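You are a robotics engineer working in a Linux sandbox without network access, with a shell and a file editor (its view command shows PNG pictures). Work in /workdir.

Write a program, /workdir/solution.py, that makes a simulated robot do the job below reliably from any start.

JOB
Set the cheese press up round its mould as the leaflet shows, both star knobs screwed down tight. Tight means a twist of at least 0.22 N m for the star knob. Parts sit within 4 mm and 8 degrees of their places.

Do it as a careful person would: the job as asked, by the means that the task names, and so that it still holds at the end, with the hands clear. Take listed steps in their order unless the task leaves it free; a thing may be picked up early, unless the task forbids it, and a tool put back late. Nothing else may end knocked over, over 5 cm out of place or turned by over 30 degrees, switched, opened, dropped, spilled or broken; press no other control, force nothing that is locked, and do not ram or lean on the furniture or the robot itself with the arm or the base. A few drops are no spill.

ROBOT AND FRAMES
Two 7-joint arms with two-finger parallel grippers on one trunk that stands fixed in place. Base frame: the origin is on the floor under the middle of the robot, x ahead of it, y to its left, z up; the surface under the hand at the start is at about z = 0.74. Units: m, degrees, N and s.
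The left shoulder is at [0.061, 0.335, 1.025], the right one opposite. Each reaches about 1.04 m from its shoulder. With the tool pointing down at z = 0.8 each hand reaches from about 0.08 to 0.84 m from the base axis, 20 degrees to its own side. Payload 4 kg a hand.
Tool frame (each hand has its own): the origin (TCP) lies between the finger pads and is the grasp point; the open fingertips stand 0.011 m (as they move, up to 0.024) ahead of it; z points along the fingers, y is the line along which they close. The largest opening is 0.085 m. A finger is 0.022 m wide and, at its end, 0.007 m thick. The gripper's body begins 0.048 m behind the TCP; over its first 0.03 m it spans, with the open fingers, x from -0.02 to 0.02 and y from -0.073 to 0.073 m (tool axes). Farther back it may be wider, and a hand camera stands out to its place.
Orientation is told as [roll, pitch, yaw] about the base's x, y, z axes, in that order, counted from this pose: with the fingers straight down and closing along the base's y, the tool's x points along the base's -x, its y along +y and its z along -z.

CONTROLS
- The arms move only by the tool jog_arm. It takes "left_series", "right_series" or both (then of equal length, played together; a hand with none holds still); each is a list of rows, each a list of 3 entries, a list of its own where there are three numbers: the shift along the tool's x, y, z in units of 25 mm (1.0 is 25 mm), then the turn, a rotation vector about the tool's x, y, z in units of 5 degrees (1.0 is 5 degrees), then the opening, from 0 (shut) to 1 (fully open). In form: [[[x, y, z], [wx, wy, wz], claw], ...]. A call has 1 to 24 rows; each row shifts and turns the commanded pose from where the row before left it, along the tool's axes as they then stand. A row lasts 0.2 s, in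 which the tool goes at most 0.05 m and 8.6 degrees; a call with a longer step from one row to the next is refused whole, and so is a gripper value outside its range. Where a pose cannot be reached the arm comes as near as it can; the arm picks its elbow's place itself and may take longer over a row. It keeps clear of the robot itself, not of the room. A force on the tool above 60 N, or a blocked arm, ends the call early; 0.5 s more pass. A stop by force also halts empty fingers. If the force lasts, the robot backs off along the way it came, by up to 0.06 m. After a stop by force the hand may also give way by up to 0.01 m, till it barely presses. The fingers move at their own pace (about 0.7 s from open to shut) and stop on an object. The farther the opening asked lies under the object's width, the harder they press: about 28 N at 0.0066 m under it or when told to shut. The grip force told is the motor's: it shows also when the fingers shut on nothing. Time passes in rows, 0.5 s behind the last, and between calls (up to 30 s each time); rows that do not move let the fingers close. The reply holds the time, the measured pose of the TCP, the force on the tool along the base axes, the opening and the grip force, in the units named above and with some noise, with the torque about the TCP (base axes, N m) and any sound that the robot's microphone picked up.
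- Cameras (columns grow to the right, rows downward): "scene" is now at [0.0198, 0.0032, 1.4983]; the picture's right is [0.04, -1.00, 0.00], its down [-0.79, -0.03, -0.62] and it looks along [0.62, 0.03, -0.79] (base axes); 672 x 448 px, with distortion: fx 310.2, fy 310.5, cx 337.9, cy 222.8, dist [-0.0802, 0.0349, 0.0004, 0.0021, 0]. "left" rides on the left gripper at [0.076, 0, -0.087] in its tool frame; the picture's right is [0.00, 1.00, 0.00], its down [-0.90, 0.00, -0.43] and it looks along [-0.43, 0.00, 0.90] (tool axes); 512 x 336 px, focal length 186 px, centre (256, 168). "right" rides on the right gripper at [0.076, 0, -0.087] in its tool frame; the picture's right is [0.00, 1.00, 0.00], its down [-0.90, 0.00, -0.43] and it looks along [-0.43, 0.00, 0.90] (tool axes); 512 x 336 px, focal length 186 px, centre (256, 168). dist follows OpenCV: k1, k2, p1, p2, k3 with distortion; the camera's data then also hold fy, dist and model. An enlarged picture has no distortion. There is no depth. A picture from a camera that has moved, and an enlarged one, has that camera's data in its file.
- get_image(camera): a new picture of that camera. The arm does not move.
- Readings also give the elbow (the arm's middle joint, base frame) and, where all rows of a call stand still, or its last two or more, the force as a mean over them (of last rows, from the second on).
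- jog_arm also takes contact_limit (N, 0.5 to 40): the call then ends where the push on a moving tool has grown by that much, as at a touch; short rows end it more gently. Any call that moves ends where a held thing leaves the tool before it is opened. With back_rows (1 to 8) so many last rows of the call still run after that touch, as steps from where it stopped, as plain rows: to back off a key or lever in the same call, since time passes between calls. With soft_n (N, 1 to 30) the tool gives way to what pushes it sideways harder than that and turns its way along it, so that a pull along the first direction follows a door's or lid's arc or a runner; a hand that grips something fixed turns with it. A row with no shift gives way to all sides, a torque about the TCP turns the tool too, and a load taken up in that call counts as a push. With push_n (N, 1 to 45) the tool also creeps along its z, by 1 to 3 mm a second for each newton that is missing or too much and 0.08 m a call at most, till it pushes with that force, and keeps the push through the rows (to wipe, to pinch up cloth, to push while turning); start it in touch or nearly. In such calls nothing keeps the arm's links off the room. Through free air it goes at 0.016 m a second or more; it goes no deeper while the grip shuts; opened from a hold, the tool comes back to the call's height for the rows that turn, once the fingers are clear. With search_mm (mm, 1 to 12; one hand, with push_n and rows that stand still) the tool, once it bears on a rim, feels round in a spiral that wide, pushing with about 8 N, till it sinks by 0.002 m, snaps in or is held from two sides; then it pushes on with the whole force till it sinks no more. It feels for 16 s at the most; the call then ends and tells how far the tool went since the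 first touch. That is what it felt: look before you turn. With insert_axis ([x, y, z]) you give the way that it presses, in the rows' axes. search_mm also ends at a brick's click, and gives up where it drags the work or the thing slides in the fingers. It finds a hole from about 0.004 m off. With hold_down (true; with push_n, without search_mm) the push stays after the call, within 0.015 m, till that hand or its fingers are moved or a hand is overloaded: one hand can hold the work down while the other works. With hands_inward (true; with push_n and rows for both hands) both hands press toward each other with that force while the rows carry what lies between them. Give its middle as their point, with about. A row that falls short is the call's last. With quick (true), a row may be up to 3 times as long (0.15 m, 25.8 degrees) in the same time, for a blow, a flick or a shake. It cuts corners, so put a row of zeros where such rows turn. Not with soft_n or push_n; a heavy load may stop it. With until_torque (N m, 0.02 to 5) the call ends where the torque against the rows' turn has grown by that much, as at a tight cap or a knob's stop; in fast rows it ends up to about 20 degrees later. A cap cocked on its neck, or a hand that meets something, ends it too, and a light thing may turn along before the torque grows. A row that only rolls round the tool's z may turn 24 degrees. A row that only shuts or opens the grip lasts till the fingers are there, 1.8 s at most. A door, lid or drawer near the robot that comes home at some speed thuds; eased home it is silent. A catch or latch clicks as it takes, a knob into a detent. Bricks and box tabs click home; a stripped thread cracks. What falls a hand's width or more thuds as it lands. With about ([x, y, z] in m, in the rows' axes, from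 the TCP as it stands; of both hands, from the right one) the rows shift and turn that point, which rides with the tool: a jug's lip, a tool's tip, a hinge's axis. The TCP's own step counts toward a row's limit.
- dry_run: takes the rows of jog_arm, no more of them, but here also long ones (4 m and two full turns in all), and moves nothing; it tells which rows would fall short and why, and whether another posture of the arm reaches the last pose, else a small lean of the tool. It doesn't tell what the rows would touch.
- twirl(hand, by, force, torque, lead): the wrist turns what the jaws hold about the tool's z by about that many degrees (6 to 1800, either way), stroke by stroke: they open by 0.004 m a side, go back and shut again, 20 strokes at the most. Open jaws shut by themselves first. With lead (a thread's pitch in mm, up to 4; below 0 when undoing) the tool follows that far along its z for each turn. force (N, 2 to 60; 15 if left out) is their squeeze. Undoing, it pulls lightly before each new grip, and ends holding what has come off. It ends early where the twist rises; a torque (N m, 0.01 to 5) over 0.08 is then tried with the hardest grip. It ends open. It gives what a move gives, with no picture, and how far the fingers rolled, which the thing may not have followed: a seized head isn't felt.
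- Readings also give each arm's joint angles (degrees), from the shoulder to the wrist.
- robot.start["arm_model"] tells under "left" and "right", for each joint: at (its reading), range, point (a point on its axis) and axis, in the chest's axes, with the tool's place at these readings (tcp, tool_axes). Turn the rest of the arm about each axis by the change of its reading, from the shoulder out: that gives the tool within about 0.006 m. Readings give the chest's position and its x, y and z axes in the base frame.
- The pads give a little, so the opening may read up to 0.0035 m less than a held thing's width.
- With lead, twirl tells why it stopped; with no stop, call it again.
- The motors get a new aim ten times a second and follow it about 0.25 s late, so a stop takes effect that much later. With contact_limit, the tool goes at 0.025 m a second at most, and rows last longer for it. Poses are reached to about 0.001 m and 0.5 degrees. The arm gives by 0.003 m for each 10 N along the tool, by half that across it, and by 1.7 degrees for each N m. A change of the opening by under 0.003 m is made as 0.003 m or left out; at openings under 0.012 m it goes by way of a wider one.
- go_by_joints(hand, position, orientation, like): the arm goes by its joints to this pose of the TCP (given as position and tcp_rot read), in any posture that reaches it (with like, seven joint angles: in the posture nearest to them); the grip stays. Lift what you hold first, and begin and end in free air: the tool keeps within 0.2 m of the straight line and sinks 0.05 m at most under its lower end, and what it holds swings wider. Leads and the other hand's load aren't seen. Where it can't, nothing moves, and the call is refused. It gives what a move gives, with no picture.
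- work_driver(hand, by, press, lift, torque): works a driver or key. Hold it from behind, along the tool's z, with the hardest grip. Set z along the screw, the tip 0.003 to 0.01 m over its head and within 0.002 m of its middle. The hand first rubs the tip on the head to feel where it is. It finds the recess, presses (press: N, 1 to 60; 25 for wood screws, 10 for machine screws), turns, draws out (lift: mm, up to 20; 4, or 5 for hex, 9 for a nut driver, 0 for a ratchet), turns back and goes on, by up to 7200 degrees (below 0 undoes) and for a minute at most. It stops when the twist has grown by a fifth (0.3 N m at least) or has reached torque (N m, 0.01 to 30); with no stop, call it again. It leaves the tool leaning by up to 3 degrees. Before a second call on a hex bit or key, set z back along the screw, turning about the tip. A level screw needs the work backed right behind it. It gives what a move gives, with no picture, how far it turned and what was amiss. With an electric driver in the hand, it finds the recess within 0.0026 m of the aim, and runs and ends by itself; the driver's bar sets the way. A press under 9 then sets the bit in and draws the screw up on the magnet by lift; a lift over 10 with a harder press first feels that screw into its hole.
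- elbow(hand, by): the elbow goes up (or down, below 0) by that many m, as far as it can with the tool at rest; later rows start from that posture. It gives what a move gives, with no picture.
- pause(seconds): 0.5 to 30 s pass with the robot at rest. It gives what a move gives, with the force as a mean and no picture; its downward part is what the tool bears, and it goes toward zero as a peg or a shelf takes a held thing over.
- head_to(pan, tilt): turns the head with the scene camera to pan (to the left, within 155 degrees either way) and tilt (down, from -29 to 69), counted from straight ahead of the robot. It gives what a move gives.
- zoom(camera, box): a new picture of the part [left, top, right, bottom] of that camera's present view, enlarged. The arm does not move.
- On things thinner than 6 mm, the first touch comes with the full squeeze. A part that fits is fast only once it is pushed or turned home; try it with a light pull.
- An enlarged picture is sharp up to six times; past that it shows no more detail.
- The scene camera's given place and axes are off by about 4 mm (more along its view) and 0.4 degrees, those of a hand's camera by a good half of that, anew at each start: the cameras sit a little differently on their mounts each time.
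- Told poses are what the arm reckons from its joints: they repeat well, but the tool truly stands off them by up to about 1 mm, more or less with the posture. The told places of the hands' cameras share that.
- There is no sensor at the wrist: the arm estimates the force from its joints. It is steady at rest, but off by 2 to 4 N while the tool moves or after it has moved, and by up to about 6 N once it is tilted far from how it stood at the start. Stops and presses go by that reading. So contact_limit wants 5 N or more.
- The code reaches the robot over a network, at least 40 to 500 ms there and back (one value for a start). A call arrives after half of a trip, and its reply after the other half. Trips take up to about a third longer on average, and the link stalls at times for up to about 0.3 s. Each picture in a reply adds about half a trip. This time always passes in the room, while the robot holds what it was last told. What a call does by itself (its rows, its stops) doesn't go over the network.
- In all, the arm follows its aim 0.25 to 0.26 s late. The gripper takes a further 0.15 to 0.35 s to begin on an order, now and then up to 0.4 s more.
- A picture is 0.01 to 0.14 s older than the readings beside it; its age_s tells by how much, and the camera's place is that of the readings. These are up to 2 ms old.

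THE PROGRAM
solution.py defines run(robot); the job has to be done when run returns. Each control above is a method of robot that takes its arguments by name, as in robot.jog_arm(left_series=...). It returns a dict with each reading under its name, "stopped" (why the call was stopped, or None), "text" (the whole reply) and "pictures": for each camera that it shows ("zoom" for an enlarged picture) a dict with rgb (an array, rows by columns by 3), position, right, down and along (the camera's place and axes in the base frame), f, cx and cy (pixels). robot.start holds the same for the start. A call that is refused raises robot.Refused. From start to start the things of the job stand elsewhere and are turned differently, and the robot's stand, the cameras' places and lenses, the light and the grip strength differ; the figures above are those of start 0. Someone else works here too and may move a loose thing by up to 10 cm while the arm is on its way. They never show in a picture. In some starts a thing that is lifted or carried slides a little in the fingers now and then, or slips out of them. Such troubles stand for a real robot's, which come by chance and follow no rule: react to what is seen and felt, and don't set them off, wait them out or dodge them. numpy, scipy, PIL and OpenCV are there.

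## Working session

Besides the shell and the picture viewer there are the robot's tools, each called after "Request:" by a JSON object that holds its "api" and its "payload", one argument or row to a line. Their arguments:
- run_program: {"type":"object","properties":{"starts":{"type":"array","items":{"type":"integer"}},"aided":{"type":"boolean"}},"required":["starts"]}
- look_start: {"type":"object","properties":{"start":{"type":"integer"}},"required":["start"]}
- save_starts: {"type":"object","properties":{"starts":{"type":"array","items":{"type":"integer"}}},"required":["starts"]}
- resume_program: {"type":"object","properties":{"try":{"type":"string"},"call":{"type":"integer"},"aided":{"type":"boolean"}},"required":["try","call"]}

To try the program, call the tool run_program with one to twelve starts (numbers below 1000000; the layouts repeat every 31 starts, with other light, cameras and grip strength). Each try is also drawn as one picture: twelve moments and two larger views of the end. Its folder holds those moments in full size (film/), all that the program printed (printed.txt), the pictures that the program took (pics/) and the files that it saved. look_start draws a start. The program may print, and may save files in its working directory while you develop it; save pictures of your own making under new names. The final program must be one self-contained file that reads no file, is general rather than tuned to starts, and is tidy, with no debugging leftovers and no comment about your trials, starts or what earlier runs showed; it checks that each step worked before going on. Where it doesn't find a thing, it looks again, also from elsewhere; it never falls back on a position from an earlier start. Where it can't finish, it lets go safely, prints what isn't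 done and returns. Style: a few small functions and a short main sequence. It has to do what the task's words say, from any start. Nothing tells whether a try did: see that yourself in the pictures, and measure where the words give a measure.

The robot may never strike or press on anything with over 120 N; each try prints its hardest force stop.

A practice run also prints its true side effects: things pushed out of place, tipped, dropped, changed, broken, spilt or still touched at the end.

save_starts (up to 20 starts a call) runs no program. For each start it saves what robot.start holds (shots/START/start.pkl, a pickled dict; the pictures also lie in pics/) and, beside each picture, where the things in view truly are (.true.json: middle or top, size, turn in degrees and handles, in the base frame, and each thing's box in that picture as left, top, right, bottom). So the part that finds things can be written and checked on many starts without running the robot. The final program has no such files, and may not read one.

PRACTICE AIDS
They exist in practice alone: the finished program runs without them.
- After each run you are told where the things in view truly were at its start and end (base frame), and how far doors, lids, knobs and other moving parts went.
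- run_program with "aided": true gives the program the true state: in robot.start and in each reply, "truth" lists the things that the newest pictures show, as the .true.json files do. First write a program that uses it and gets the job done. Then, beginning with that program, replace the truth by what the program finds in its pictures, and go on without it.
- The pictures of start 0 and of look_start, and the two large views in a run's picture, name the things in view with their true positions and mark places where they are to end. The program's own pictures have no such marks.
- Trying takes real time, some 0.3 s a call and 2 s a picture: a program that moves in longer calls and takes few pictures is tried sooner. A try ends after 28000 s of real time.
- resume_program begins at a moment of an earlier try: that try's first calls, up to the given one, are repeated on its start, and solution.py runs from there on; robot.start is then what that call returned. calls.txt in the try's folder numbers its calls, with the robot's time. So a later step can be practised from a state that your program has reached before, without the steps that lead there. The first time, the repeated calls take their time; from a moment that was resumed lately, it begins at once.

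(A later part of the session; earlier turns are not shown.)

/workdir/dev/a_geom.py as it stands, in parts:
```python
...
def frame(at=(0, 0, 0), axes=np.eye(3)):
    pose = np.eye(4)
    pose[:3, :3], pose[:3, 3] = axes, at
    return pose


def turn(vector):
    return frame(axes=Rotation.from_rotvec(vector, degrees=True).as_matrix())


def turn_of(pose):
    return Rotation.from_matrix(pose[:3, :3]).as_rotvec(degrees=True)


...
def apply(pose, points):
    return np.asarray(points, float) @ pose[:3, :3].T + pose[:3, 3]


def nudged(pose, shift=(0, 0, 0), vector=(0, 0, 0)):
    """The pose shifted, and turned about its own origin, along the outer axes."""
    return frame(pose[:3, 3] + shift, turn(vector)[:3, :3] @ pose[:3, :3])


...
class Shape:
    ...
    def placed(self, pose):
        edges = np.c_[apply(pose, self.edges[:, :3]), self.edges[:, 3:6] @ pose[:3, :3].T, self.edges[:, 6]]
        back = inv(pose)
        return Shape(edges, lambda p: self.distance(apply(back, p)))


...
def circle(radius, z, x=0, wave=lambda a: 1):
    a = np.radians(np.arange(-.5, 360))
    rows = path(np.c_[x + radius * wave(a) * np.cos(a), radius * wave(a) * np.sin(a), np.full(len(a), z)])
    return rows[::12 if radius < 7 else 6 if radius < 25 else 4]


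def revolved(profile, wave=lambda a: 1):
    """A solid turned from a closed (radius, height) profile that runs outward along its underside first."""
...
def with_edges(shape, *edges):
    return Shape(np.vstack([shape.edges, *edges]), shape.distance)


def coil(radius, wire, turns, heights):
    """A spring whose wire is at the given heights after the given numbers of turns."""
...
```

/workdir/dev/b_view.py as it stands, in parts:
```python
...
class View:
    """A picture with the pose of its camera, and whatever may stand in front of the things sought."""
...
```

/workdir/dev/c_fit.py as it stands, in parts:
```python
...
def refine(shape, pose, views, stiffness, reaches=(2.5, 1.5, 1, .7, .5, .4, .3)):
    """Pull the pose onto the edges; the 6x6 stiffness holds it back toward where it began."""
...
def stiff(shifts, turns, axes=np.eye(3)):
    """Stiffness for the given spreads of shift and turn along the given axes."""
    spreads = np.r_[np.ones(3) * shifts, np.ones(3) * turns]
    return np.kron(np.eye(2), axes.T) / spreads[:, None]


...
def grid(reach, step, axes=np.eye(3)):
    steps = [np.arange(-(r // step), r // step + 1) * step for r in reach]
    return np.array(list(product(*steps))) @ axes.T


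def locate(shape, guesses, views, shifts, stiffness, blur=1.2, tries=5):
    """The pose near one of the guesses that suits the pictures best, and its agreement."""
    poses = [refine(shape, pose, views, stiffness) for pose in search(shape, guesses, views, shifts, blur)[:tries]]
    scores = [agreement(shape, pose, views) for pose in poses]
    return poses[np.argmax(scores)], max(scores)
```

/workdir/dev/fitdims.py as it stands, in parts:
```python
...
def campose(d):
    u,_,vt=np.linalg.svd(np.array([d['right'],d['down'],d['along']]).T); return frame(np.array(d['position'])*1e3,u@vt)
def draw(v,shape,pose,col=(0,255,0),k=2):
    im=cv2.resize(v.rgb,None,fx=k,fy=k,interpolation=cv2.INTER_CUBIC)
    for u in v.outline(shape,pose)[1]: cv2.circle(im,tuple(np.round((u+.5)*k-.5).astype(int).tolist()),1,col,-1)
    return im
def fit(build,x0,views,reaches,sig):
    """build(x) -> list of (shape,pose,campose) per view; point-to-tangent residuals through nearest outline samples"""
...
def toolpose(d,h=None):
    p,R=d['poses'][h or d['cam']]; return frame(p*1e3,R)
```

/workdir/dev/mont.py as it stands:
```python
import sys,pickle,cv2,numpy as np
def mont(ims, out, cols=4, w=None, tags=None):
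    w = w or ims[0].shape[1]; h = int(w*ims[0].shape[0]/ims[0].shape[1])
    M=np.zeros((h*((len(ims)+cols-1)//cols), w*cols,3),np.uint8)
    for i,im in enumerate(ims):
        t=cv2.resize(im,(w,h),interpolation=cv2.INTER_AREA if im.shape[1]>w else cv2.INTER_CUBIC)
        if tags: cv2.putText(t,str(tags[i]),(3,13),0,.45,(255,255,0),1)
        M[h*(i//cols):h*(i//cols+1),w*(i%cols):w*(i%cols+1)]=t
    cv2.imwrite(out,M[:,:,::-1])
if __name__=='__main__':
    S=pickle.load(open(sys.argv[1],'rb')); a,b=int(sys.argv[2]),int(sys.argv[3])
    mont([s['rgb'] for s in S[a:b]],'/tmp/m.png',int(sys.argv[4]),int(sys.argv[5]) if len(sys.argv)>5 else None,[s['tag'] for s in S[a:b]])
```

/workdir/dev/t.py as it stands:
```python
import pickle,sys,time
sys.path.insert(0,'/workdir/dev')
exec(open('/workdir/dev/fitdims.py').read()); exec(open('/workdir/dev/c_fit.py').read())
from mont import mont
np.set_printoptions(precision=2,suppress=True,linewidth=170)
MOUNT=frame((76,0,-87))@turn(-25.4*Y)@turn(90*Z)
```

```bash
cd /workdir; cat > /tmp/a.py <<'EOF'
exec(open('/workdir/dev/t.py').read())
def base(t=18,ri=46.5,ro=50,rh=23,a=82,rr=3.95,rt=3,rd=2,top=168,ch=1.2,nut=6):
    s=box((210,124,t),rd).placed(frame((0,0,t/2)))+revolved([(ri,t),(ro,t),(ro,rh),(ri,rh)])
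    for k in (-1,1): s=s+revolved([(0,t+nut),(rr,t+nut),(rr,top-ch),(rt,top),(0,top)]).placed(frame((k*a,0,0)))
    return s
cal={(0,'left'):[1.94,-2.84,3.09,-.11,-.13,-.12,-.4,-.7,.73,.12],(0,'right'):[.73,-1.18,2.19,.23,.03,.04,.18,.76,.46,-.07],(10,'left'):[-3.01,2.64,1.19,.02,.11,-.03,-.41,-.6,.57,-.08],(10,'right'):[-.11,-.74,2.08,.24,.01,-.01,-.72,.07,1.59,-.03]}
ims=[]
for st,B in ((0,(635,-10,750)),(10,(585,-110,750))):
  S={s['tag']:s for s in pickle.load(open(f'runs/006_start{st}/shots.pkl','rb'))}
  for h in ('left','right'):
    D=[S[f'{h}{k}'] for k in range(7)]+[S[f'{h}{k}ring'] for k in (0,3)]
    e=np.mean([campose(d)[:3,3]-(toolpose(d)@MOUNT)[:3,3] for d in D],0)
    Ts=[nudged(campose(d),-e)@inv(MOUNT) for d in D]; views=[View(d,None) for d in D]
    def build(x):
        sh=base(*x[10:]); po=frame(np.array(B)+x[6:9])@turn(Z*(90+x[9]))
        return [(sh,po,T@nudged(MOUNT,x[:3],x[3:6])) for T in Ts]
    x0=cal[st,h]+[18,46.5,50,23,82,3.95,3,2,168,1.2,6]
    x,sd,rms,w=fit(build,x0,views,[2,1.5,1,1,.7,.5],[3]*3+[.3]*3+[2,2,2,1]+[2]*8+[.01,.3,1])
    print(st,h,x[:10],x[10:],round(rms,2),round(w,2))
    for v,(sh,po,cp) in list(zip(views,build(x)))[2:3]: v.pose=cp; ims.append(draw(v,sh,po,k=3))
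mont(ims[::2],'/tmp/m.png',1,1300)
EOF
time python3 /tmp/a.py
```

```text
0 left [ 2.38 -3.08  2.98 -0.13 -0.17 -0.17 -0.17 -0.59 -0.66  0.16] [ 20.08  46.05  50.47  22.65  82.58   3.81   2.87   1.85 168.     1.23   6.28] 0.27 0.55
0 right [ 1.36 -1.5   2.42  0.12 -0.1   0.12  0.33  0.68 -0.15 -0.09] [ 20.63  45.97  50.41  21.81  82.38   3.71   3.03   2.86 168.     1.35   6.99] 0.27 0.53
10 left [-2.23  3.19  1.02  0.2  -0.05 -0.14 -0.25 -0.46  0.24  0.03] [ 20.43  45.98  50.5   21.62  82.47   3.7    2.97   2.17 168.     1.27   5.3 ] 0.28 0.5
10 right [ 0.16 -1.2   2.32  0.18 -0.05 -0.3  -0.47 -0.09  0.4   0.38] [ 20.26  46.    50.47  22.18  82.5    3.8    2.89   2.53 168.     1.32   6.99] 0.26 0.55
real	2m9.826s
user	2m4.660s
sys	0m1.664s
```

```bash
cd /workdir; cat > /tmp/a.py <<'EOF'
exec(open('/workdir/dev/t.py').read())
def base(t=20,ri=46,ro=50.5,rh=22,a=82.5,rr=3.8,rt=3,rd=2.3,top=168,ch=1.3,nut=6):
    s=box((210,124,t),rd).placed(frame((0,0,t/2)))+revolved([(ri,t),(ro,t),(ro,rh),(ri,rh)])
    for k in (-1,1): s=s+revolved([(0,t+nut),(rr,t+nut),(rr,top-ch),(rt,top),(0,top)]).placed(frame((k*a,0,0)))
    return s
S={s['tag']:s for s in pickle.load(open(f'runs/005_start0/shots.pkl','rb'))}
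M=nudged(MOUNT,[2.38,-3.08,2.98],[-.13,-.17,-.17]); sh=base(); ims=[]
for t,(x,y) in (('base2',(40,100)),('base1',(40,0)),('rodR3',(150,80))):
    d=S[t]; v=View(d,nudged(campose(d),[-1.49,-.22,-1.17])@inv(MOUNT)@M)
    po=frame((634.8,-10.6,749.4))@turn(90.1*Z)
    ims.append(draw(v,sh,po,k=4)[4*y:4*y+600,4*x:4*x+1100])
cv2.imwrite('/tmp/m.png',np.vstack(ims)[:,:,::-1])
EOF
time python3 /tmp/a.py
```

```text
real	0m0.825s
user	0m0.794s
sys	0m0.116s
```

View /tmp/m.png

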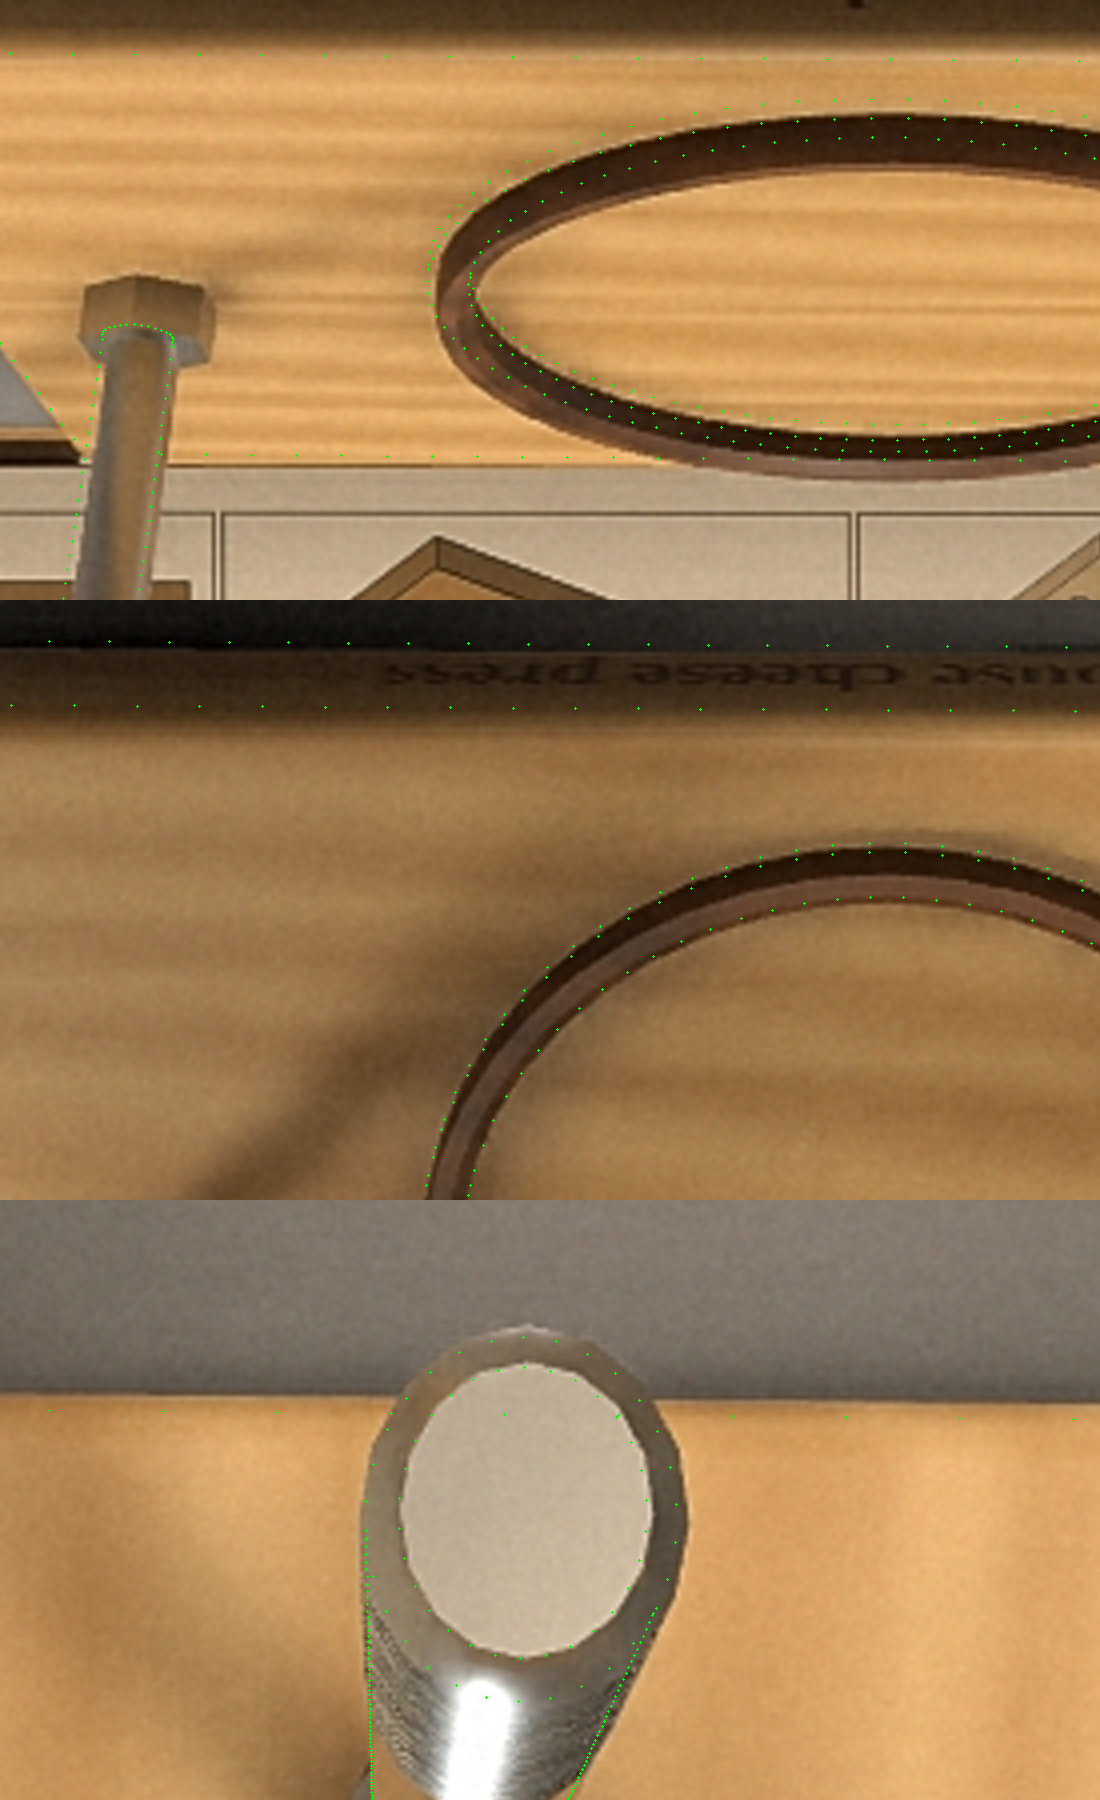

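```bash
cd /workdir; cat > /tmp/a.py <<'EOF'
exec(open('/workdir/dev/t.py').read())
S={s['tag']:s for f in ('runs/004_start0/shots.pkl','runs/005_start0/shots.pkl') for s in pickle.load(open(f,'rb'))}
M={'left':(nudged(MOUNT,[2.38,-3.08,2.98],[-.13,-.17,-.17]),np.array([1.49,.22,1.17])),'right':(nudged(MOUNT,[1.0,-1.3,2.3],[.2,-.05,.1]),np.array([.69,-.44,-1.19]))}
def cam(d): m,e=M[d['cam']]; return nudged(campose(d),-e)@inv(MOUNT)@m
def star(d): return lambda a: 1-d*(1-np.cos(6*a))/2
P={
'tray':(lambda rb,ri,rf,fl,r1,r2,h,r3: revolved([(0,0),(rb,0),(52,20),(ri,20),(rf,fl),(r2,fl),(r2,h),(r3,h),(r1,fl),(0,fl)]),[44.5,50.2,42.7,2,36,38.5,5,37],(466,377,750),0,['tray_-20','tray_0','tray_30']),
'cup':(lambda c,r1,r2,z2,fl,r3,r4,z4: revolved([(r4,0),(14-c,0),(14,c),(14,10),(r1,10),(r2,z2),(r2,fl),(r3,fl),(r4,z4)]),[.6,12.6,11.5,9,4,5.5,4.5,3],(481,211,750),0,['cup_-20','cup_0','cup_30']),
'mould':(lambda ri,cz,ro: revolved([(0,0),(ro,0),(ro,50),(ri,50),(ri,cz),(0,cz)]),[32.5,30,35],(680,-195,750),0,['mould_0','mould_30']),
'follower':(lambda t,c,rs,cs: revolved([(0,0),(31,0),(31,t-c),(31-c,t),(rs,t),(rs,32-cs),(rs-cs,32),(0,32)]),[7,1,10,1.3],(698,-375,750),0,['follower_0','follower_30']),
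'pusher':(lambda c,c0: revolved([(0,0),(20-c0,0),(20,c0),(20,34-c),(20-c,34),(0,34)]),[.7,.7],(777,307,740),0,['pusher_10','pusher_30']),
'pin':(lambda r,c: revolved([(0,12),(r,12),(r,64-c),(r-c,64),(0,64)]),[4,1],(590,-200,750),0,['pin_0','pin_30']),
'knob':(lambda R,d,c,rb,rh,H,z0: with_edges(revolved([(0,z0),(R,z0),(R,H-c),(R-c,H),(0,H)],star(d)),circle(rb,H,wave=star(d)),circle(rh,H)),[17,.12,1,9.3,4.1,19,5],(575,132,750),27,['knob_0','knob_30']),
}
ims=[]
for n in sys.argv[1:]:
    mk,d0,c,yaw,tags=P[n]; views=[View(S[t],cam(S[t])) for t in tags]; cps=[v.pose for v in views]
    po,sc=locate(mk(*d0),[frame(c)@turn(a*Z) for a in ([0] if n!='knob' else range(0,60,10))],views,grid((4,4,4),1),stiff(3,[.1,.1,5]))
    k=len(d0)
    def build(x): sh=mk(*x[:k]); return [(sh,nudged(po,x[k:k+3]+x[k+3+3*i:k+6+3*i],[0,0,x[-1]]),cp) for i,cp in enumerate(cps)]
    x,sd,rms,w=fit(build,d0+[0]*(4+3*len(tags)),views,[1.5,1,.7,.5,.4,.3],[2]*k+[1]*3+[.1]*(3*len(tags))+[3])
    print(n,po[:3,3]+x[k:k+3]-c,x[:k],sd[:k],round(rms,2),round(w,2))
    for v,(sh,p,cp) in list(zip(views,build(x)))[-2:]: v.pose=cp; ims.append(draw(v,sh,p)[:,170:-170])
mont(ims,'/tmp/m_%s.png'%sys.argv[1],4,500)
EOF
python3 /tmp/a.py tray cup mould follower & python3 /tmp/a.py pusher pin knob; wait; python3 -c "
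import cv2,numpy as np
cv2.imwrite('/tmp/m.png',np.vstack([cv2.imread('/tmp/m_tray.png'),cv2.imread('/tmp/m_pusher.png')]))"
```

```text
pusher [-0.42 -0.54 -0.44] [0.62 0.23] [0.02 0.04] 0.28 0.57
pin [0.25 0.46 0.38] [3.81 0.89] [0.03 0.06] 0.31 0.39
knob [-0.73 -0.46  0.08] [16.8   0.17  0.08  9.74  4.29 18.8   5.4 ] [0.04 0.01 0.04 0.04 0.03 0.82 0.83] 0.5 0.28
tray [-0.8  -0.46 -0.22] [44.72 49.45 42.87  2.4  36.09 38.53  4.63 37.25] [0.1  0.03 0.06 0.18 0.05 0.05 0.11 0.08] 0.33 0.37
cup [-0.71 -0.37 -0.26] [ 0.32 12.49 11.58  8.93  3.95  5.36  4.61  3.12] [0.04 0.02 0.01 0.04 0.04 0.02 0.02 0.05] 0.3 0.65
mould [-0.04  0.63  0.05] [32.44 29.22 35.04] [0.05 0.11 0.04] 0.2 0.63
follower [ 0.75  0.58 -1.03] [ 7.86  1.05 10.01  1.46] [0.07 0.04 0.03 0.04] 0.3 0.4
```

View /tmp/m.png

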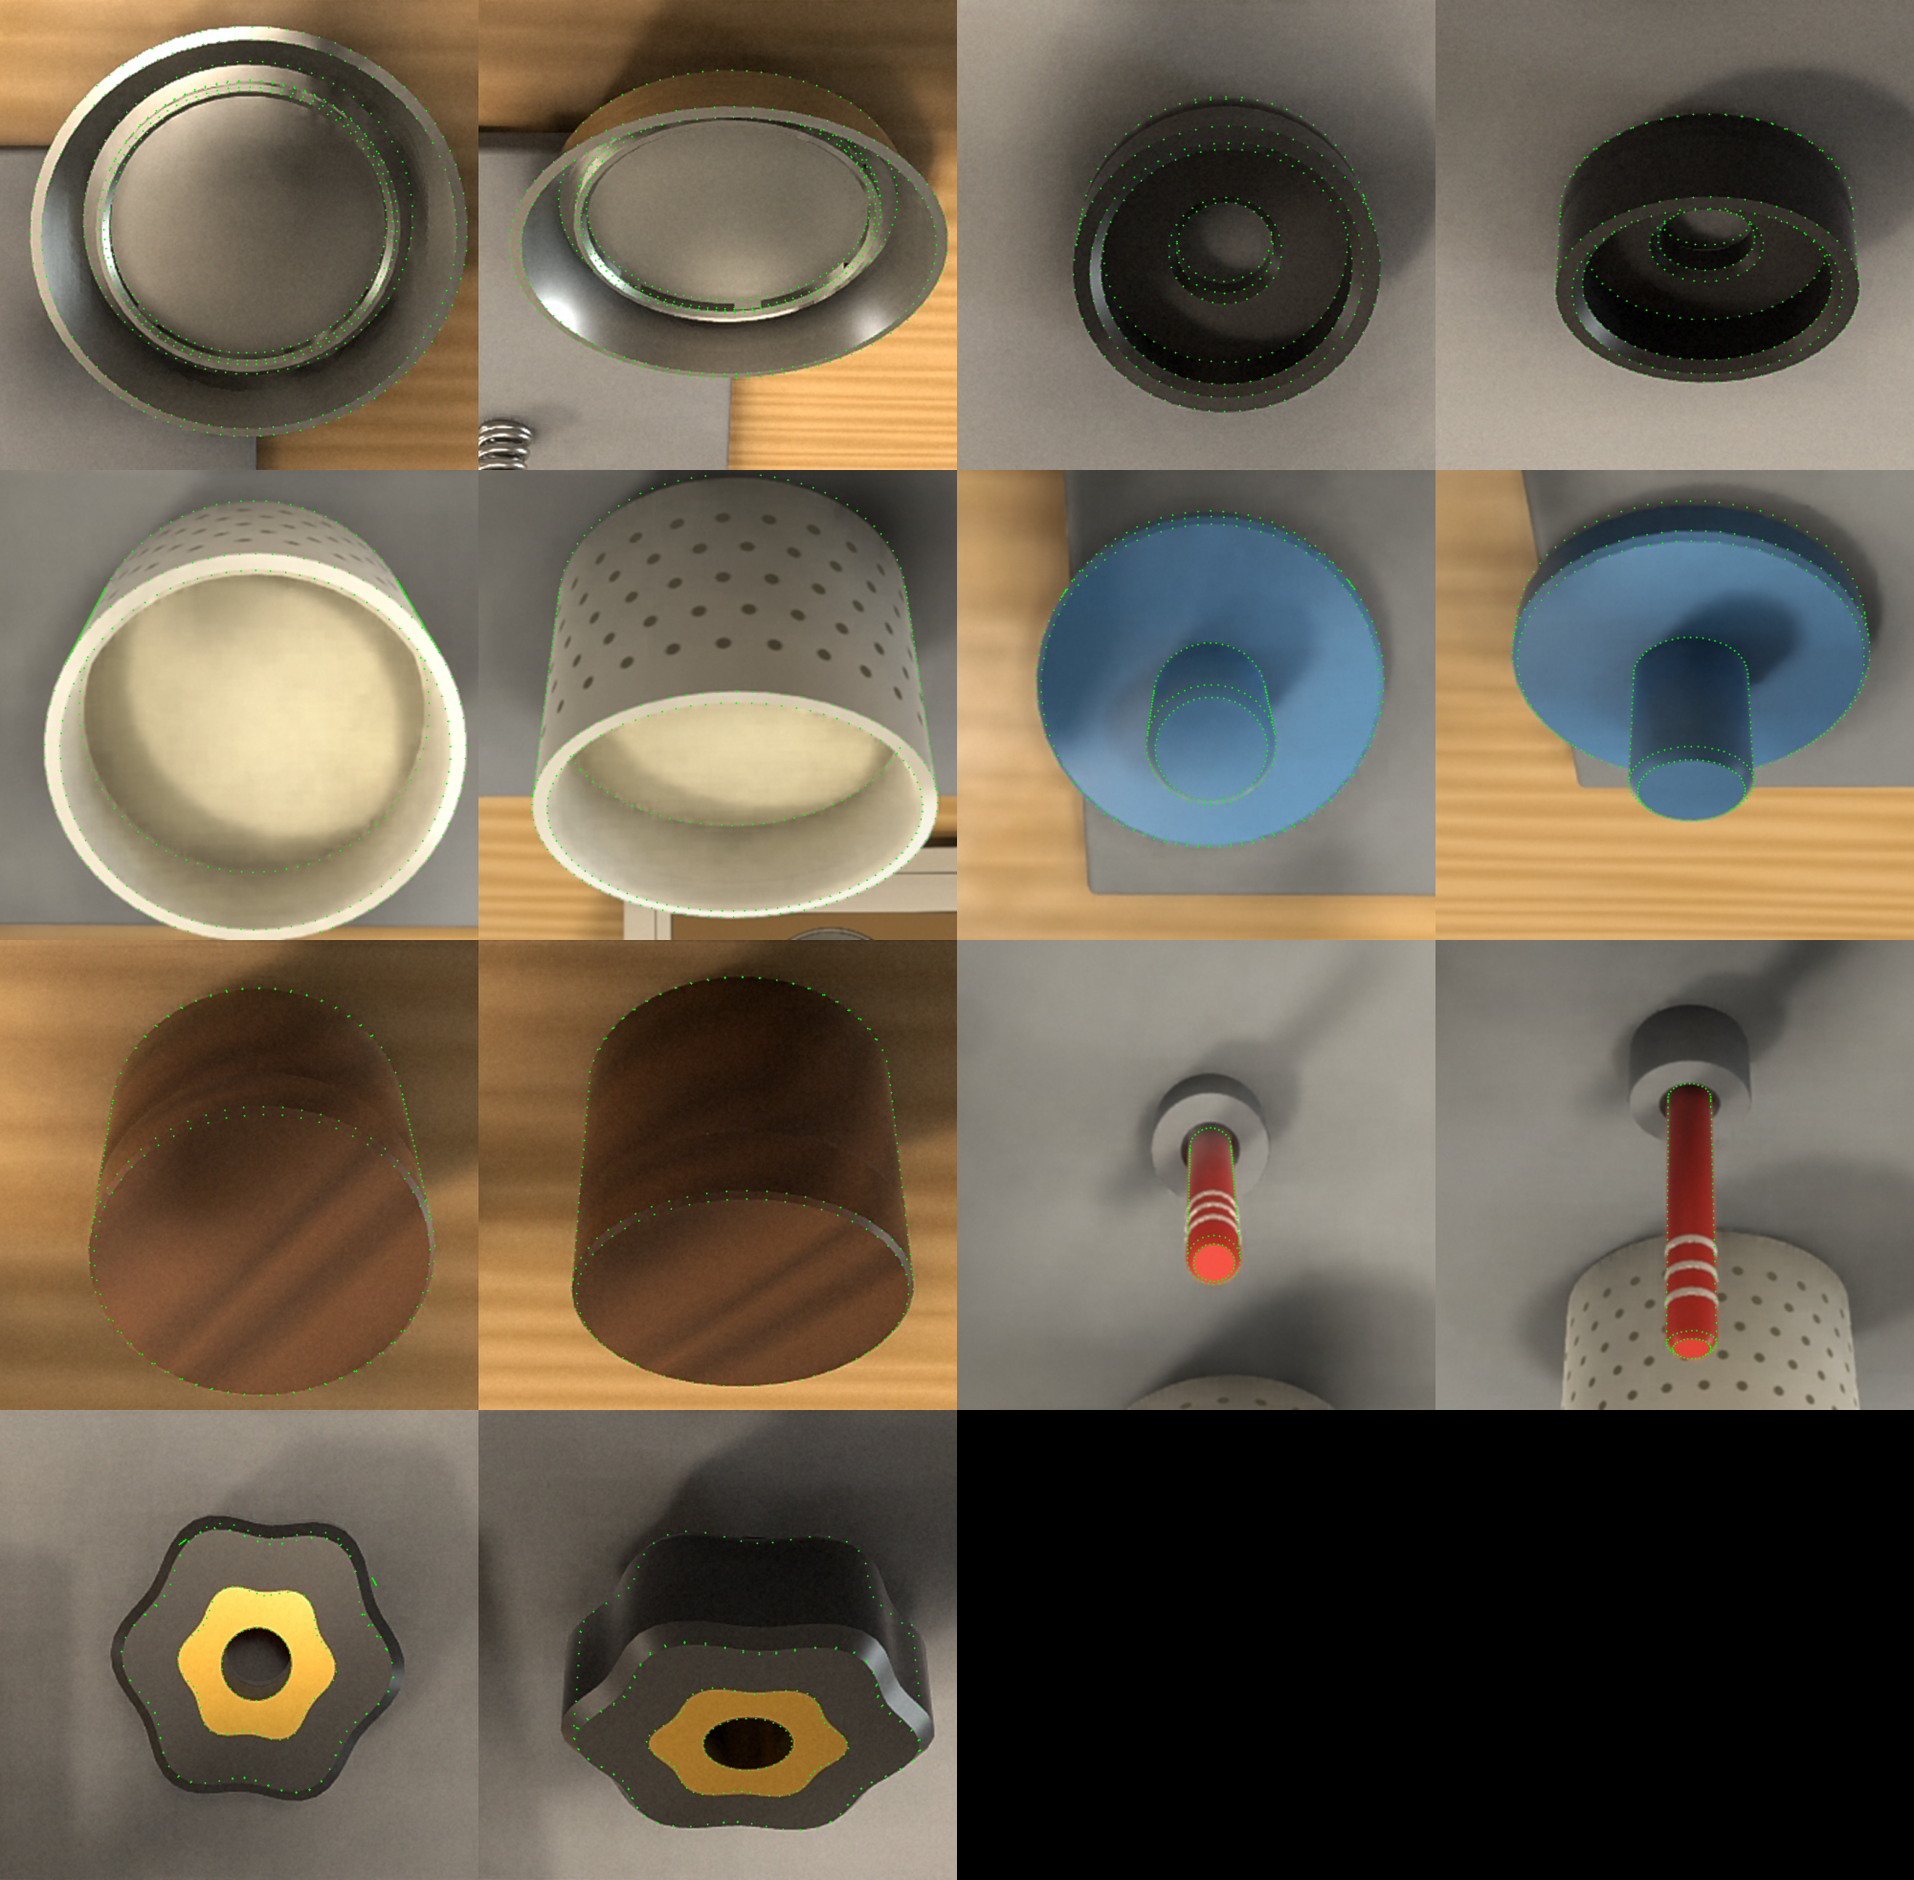

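```bash
cd /workdir; python3 - <<'EOF'
s=open('/tmp/a.py').read()
a=s.index("P={"); b=s.index("ims=[]")
s=s[:a]+'''P={
'knob':(lambda R,d,c,rb,db,rh,z0,cz: with_edges(revolved([(0,z0),(R,z0),(R,19-cz),(R-c,19),(0,19)],star(d)),circle(rb,19,wave=star(db)),circle(rh,19)),[18,.15,1.1,9.7,.17,4.25,5.4,1.1],(575,132,750),range(0,60,10),['knob_0','knob_30']),
'spring':(lambda r,w,z0,z1,z2,z3,n: coil(r,w,[0,1,n-1,n],[z0,z1,z2,z3]),[8.8,2.1,2.1,3.5,26.5,27.9,6],(598,289,750),range(0,360,30),['spring_-20','spring_0','spring_30']),
'pin':(lambda r,c,a,b,d,w: with_edges(revolved([(0,12),(r,12),(r,64-c),(r-c,64),(0,64)]),*[circle(r+.1,z+k*w) for z in (a,b,d) for k in (-1,1)]),[3.9,1,46,51,56,.6],(590,-200,750),[0],['pin_0','pin_30']),
'pale':(lambda a,r,r2: with_edges(box((204,28,14)).placed(frame((0,0,7))),circle(r,14,a),circle(r,14,-a),circle(r2,14)),[82.5,4.8,4.4],(533,-10,758),[90],['pale0','paleM0','paleE0','pale1','paleM1','paleE1']),
'dark':(lambda a,r,r2: with_edges(box((204,28,12)).placed(frame((0,0,6))),circle(r,12,a),circle(r,12,-a),circle(r2,12)),[82.5,4.8,5],(430,-87,746),[85],['dark','darkM','darkE']),
}
'''+s[b:]
s=s.replace("for a in ([0] if n!='knob' else range(0,60,10))]","@turn(b*X) for a in yaw for b in ([0] if n!='dark' else (-16,16))]").replace("stiff(3,[.1,.1,5])","stiff(3,[.1,.1,5] if n!='dark' else 3)").replace("[2]*k+[1]*3+[.1]*(3*len(tags))+[3]","([2]*k if n!='spring' else [1]*(k-1)+[.01])+[1]*3+[.1]*(3*len(tags))+[10]").replace("mont(ims,'/tmp/m_%s.png'%sys.argv[1],4,500)","mont(ims,'/tmp/m_%s.png'%sys.argv[1],4,450)")
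s=s.replace("    for v,(sh,p,cp) in list(zip(views,build(x)))[-2:]","    if n in ('knob','spring'):\n     for v,(sh,p,cp) in list(zip(views,build(x)))[-2:]")
open('/tmp/a.py','w').write(s)
EOF
python3 /tmp/a.py knob spring & python3 /tmp/a.py pin pale dark 2>&1 | head -3; wait
```

```text
knob [-0.71 -0.44 -0.19] [18.16  0.16  1.37  9.84  0.18  4.28  6.47  1.43] [0.04 0.02 0.05 0.06 0.02 0.03 0.14 0.07] 0.5 0.3
spring [-0.45 -0.6  -0.79] [ 8.83  2.04  2.45  3.21 26.84 27.74  6.  ] [0.02 0.01 0.45 0.44 0.44 0.44 0.01] 0.63 0.24
pin [0.25 0.53 0.38] [ 3.8   0.87 46.02 51.01 56.03  0.83] [0.02 0.05 0.09 0.09 0.09 0.04] 0.32 0.41
pale [-0.46 -0.35 -0.55] [82.17  4.74  4.37] [0.06 0.03 0.03] 0.27 0.64
dark [ 1.69 -1.05  0.16] [82.25  4.83  4.98] [0.07 0.03 0.05] 0.32 0.55
```

View /tmp/m_knob.png

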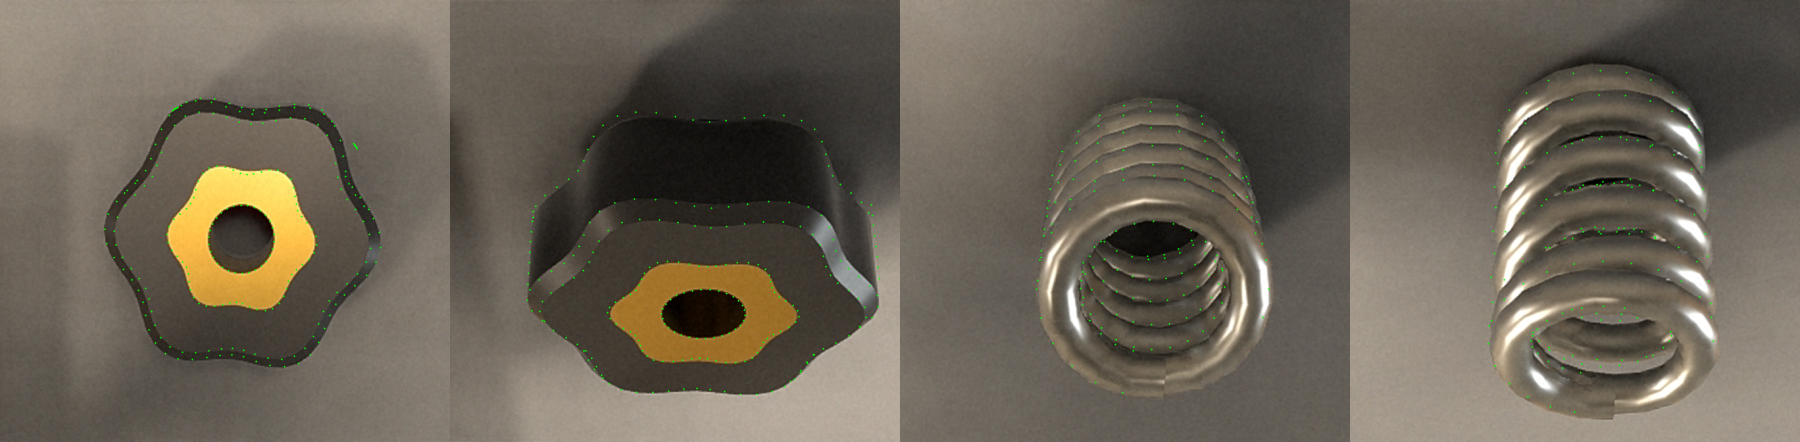

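```bash
cd /workdir
cat > /tmp/a.py <<'EOF'
exec(open('/workdir/dev/t.py').read())
def base(t=20,a=82.3,rr=3.85):
    s=box((210,124,t),2.3).placed(frame((0,0,t/2)))+revolved([(46.5,t),(50,t),(50,25),(48,25),(46.5,23.5)])
    for k in (-1,1): s=s+revolved([(0,26),(rr,26),(rr,166.7),(3,168),(0,168)]).placed(frame((k*a,0,0)))
    return s
sh=base(); ims=[]; out={}
for st,B in ((0,(635,-10,750)),(10,(585,-110,750))):
  S={s['tag']:s for s in pickle.load(open(f'runs/006_start{st}/shots.pkl','rb'))}
  P0=frame(B)@turn(90*Z)
  for h in ('left','right'):
    D=[S[f'{h}{k}'] for k in range(7)]
    e=np.mean([campose(d)[:3,3]-(toolpose(d)@MOUNT)[:3,3] for d in D],0); Ts=[];Cs=[];sc=[]
    for d in D:
        C=nudged(campose(d),-e); v=View(d,C)
        po,s=locate(sh,[P0],[v],grid((8,8,8),2),stiff(5,1),blur=1.5); po=refine(sh,po,[v],stiff(5,1),(.7,.5,.5)); Ts.append(C@inv(MOUNT)); Cs.append(po); sc.append(s)
    def res(x,idx):
        return np.concatenate([np.r_[(D:=Ts[i]@nudged(MOUNT,x[:3],x[3:6])@inv(MOUNT)@inv(Ts[i])@Cs[i])[:3,3]+D[:3,2]*60-B-[0,0,60]-x[6:9],2*(turn_of(D@inv(P0))-[0,0,x[9]])] for i in idx]+[x[:6]/[10,10,10,1,1,1]])
    for idx in ((1,2,4),(0,2,5),(1,2,4,5),range(7)):
        o=least_squares(res,np.zeros(10),args=(idx,)); M=nudged(MOUNT,o.x[:3],o.x[3:6]); print(st,h,o.x,'at tcp',apply(M@inv(MOUNT),[0,0,20])-[0,0,20])
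    print(o.fun[:-6].reshape(-1,6).T[:3],np.mean(sc)); out[st,h]=(M,e)
    for t in ('finger-1','finger1','shut'):
        d=S[h+t]; v=View(d,nudged(campose(d),-e)@inv(MOUNT)@M); T=nudged(campose(d),-e)@inv(MOUNT); w=d['opening'][h]*1e3
        tipz=11+np.sqrt(57.5**2-(37-(85.4-w)/2)**2)-44
        f=box((22,7,37.5)).placed(frame((0,w/2+3.5,tipz-18.75)))+box((22,7,37.5)).placed(frame((0,-w/2-3.5,tipz-18.75)))
        if t!='finger-1': ims.append(draw(v,f,T)[:,170:-170])
pickle.dump(out,open('dev/cal006.pkl','wb'))
mont(ims,'/tmp/m.png',4,480)
EOF
time python3 /tmp/a.py
```

```text
0 left [ 1.98 -2.62  1.9  -0.07 -0.18 -0.08 -0.43 -0.62  0.59  0.11] at tcp [ 1.65 -2.37  1.66]
0 left [ 1.98 -2.35  2.42 -0.02 -0.12 -0.09 -0.44 -0.73 -0.26  0.16] at tcp [ 1.75 -2.18  2.26]
0 left [ 2.02 -2.58  2.52 -0.07 -0.15 -0.07 -0.46 -0.64 -0.1   0.08] at tcp [ 1.75 -2.37  2.33]
0 left [ 2.43 -2.81  3.19 -0.11 -0.23 -0.11 -0.28 -0.68 -0.99  0.13] at tcp [ 2.01 -2.46  2.89]
[[ 0.13 -0.32  0.15  0.16  0.05 -0.13 -0.03]
 [-0.23  0.    0.12  0.18 -0.03 -0.05  0.01]
 [-0.28  0.46  0.16 -0.76  0.36  0.37 -0.31]] 0.6199206605024298
0 right [ 1.12 -1.75  1.89  0.09 -0.09  0.07  0.13  0.63  0.43 -0.11] at tcp [ 0.95 -2.01  1.77]
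0 right [ 1.24 -2.09  1.99  0.02 -0.09  0.02  0.14  0.83 -0.02 -0.07] at tcp [ 1.06 -2.15  1.86]
0 right [ 1.21 -1.97  2.09  0.05 -0.1  -0.03  0.1   0.71  0.18  0.01] at tcp [ 1.03 -2.02  1.96]
0 right [ 1.3  -1.86  2.26  0.07 -0.09  0.06  0.24  0.81 -0.53 -0.15] at tcp [ 1.13 -2.06  2.14]
[[ 0.11 -0.24 -0.14  0.32  0.05 -0.05 -0.05]
 [ 0.16 -0.19 -0.1   0.04 -0.12  0.13  0.09]
 [-0.27  0.74  0.59 -1.27  0.45  0.38 -0.62]] 0.5657701684638302
10 left [-2.88  2.38  1.57  0.05  0.05 -0.09 -0.02 -0.78 -0.27  0.08] at tcp [-2.79  2.41  1.63]
10 left [-2.11  2.65  1.33  0.05 -0.02 -0.25 -0.51 -0.71 -0.46  0.19] at tcp [-2.16  2.88  1.3 ]
10 left [-2.55  2.26  2.59  0.02  0.04 -0.22  0.03 -0.67 -1.55  0.16] at tcp [-2.47  2.51  2.64]
10 left [-2.54  2.47  1.8   0.06  0.03 -0.21 -0.17 -0.77 -0.97  0.15] at tcp [-2.48  2.63  1.84]
[[-0.04 -0.08 -0.05 -0.04  0.44 -0.13 -0.11]
 [-0.03  0.07  0.08 -0.35 -0.19  0.46 -0.04]
 [ 0.11  0.16  0.55 -0.81  0.69 -0.61 -0.08]] 0.5210621794370606
10 right [-0.08 -1.4   1.97  0.1  -0.04 -0.09 -0.48 -0.11  0.92  0.08] at tcp [-0.16 -1.47  1.91]
10 right [ 0.42 -1.07  1.15  0.16 -0.07  0.14 -0.83  0.29  1.16 -0.14] at tcp [ 0.29 -1.55  1.06]
10 right [ 0.17 -1.03  2.36  0.15 -0.06 -0.02 -0.44 -0.03  0.36  0.03] at tcp [ 0.06 -1.29  2.28]
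10 right [ 0.17 -1.21  2.06  0.14 -0.05 -0.1  -0.53  0.08  0.21  0.05] at tcp [ 0.07 -1.34  1.99]
[[-0.01 -0.18 -0.03 -0.19  0.25 -0.02  0.18]
 [ 0.14 -0.3   0.11  0.09 -0.15 -0.03  0.13]
 [-0.24  0.86  0.48 -0.88  0.45 -0.07 -0.6 ]] 0.5894895549663357
real	0m6.124s
user	0m6.077s
sys	0m0.197s
```

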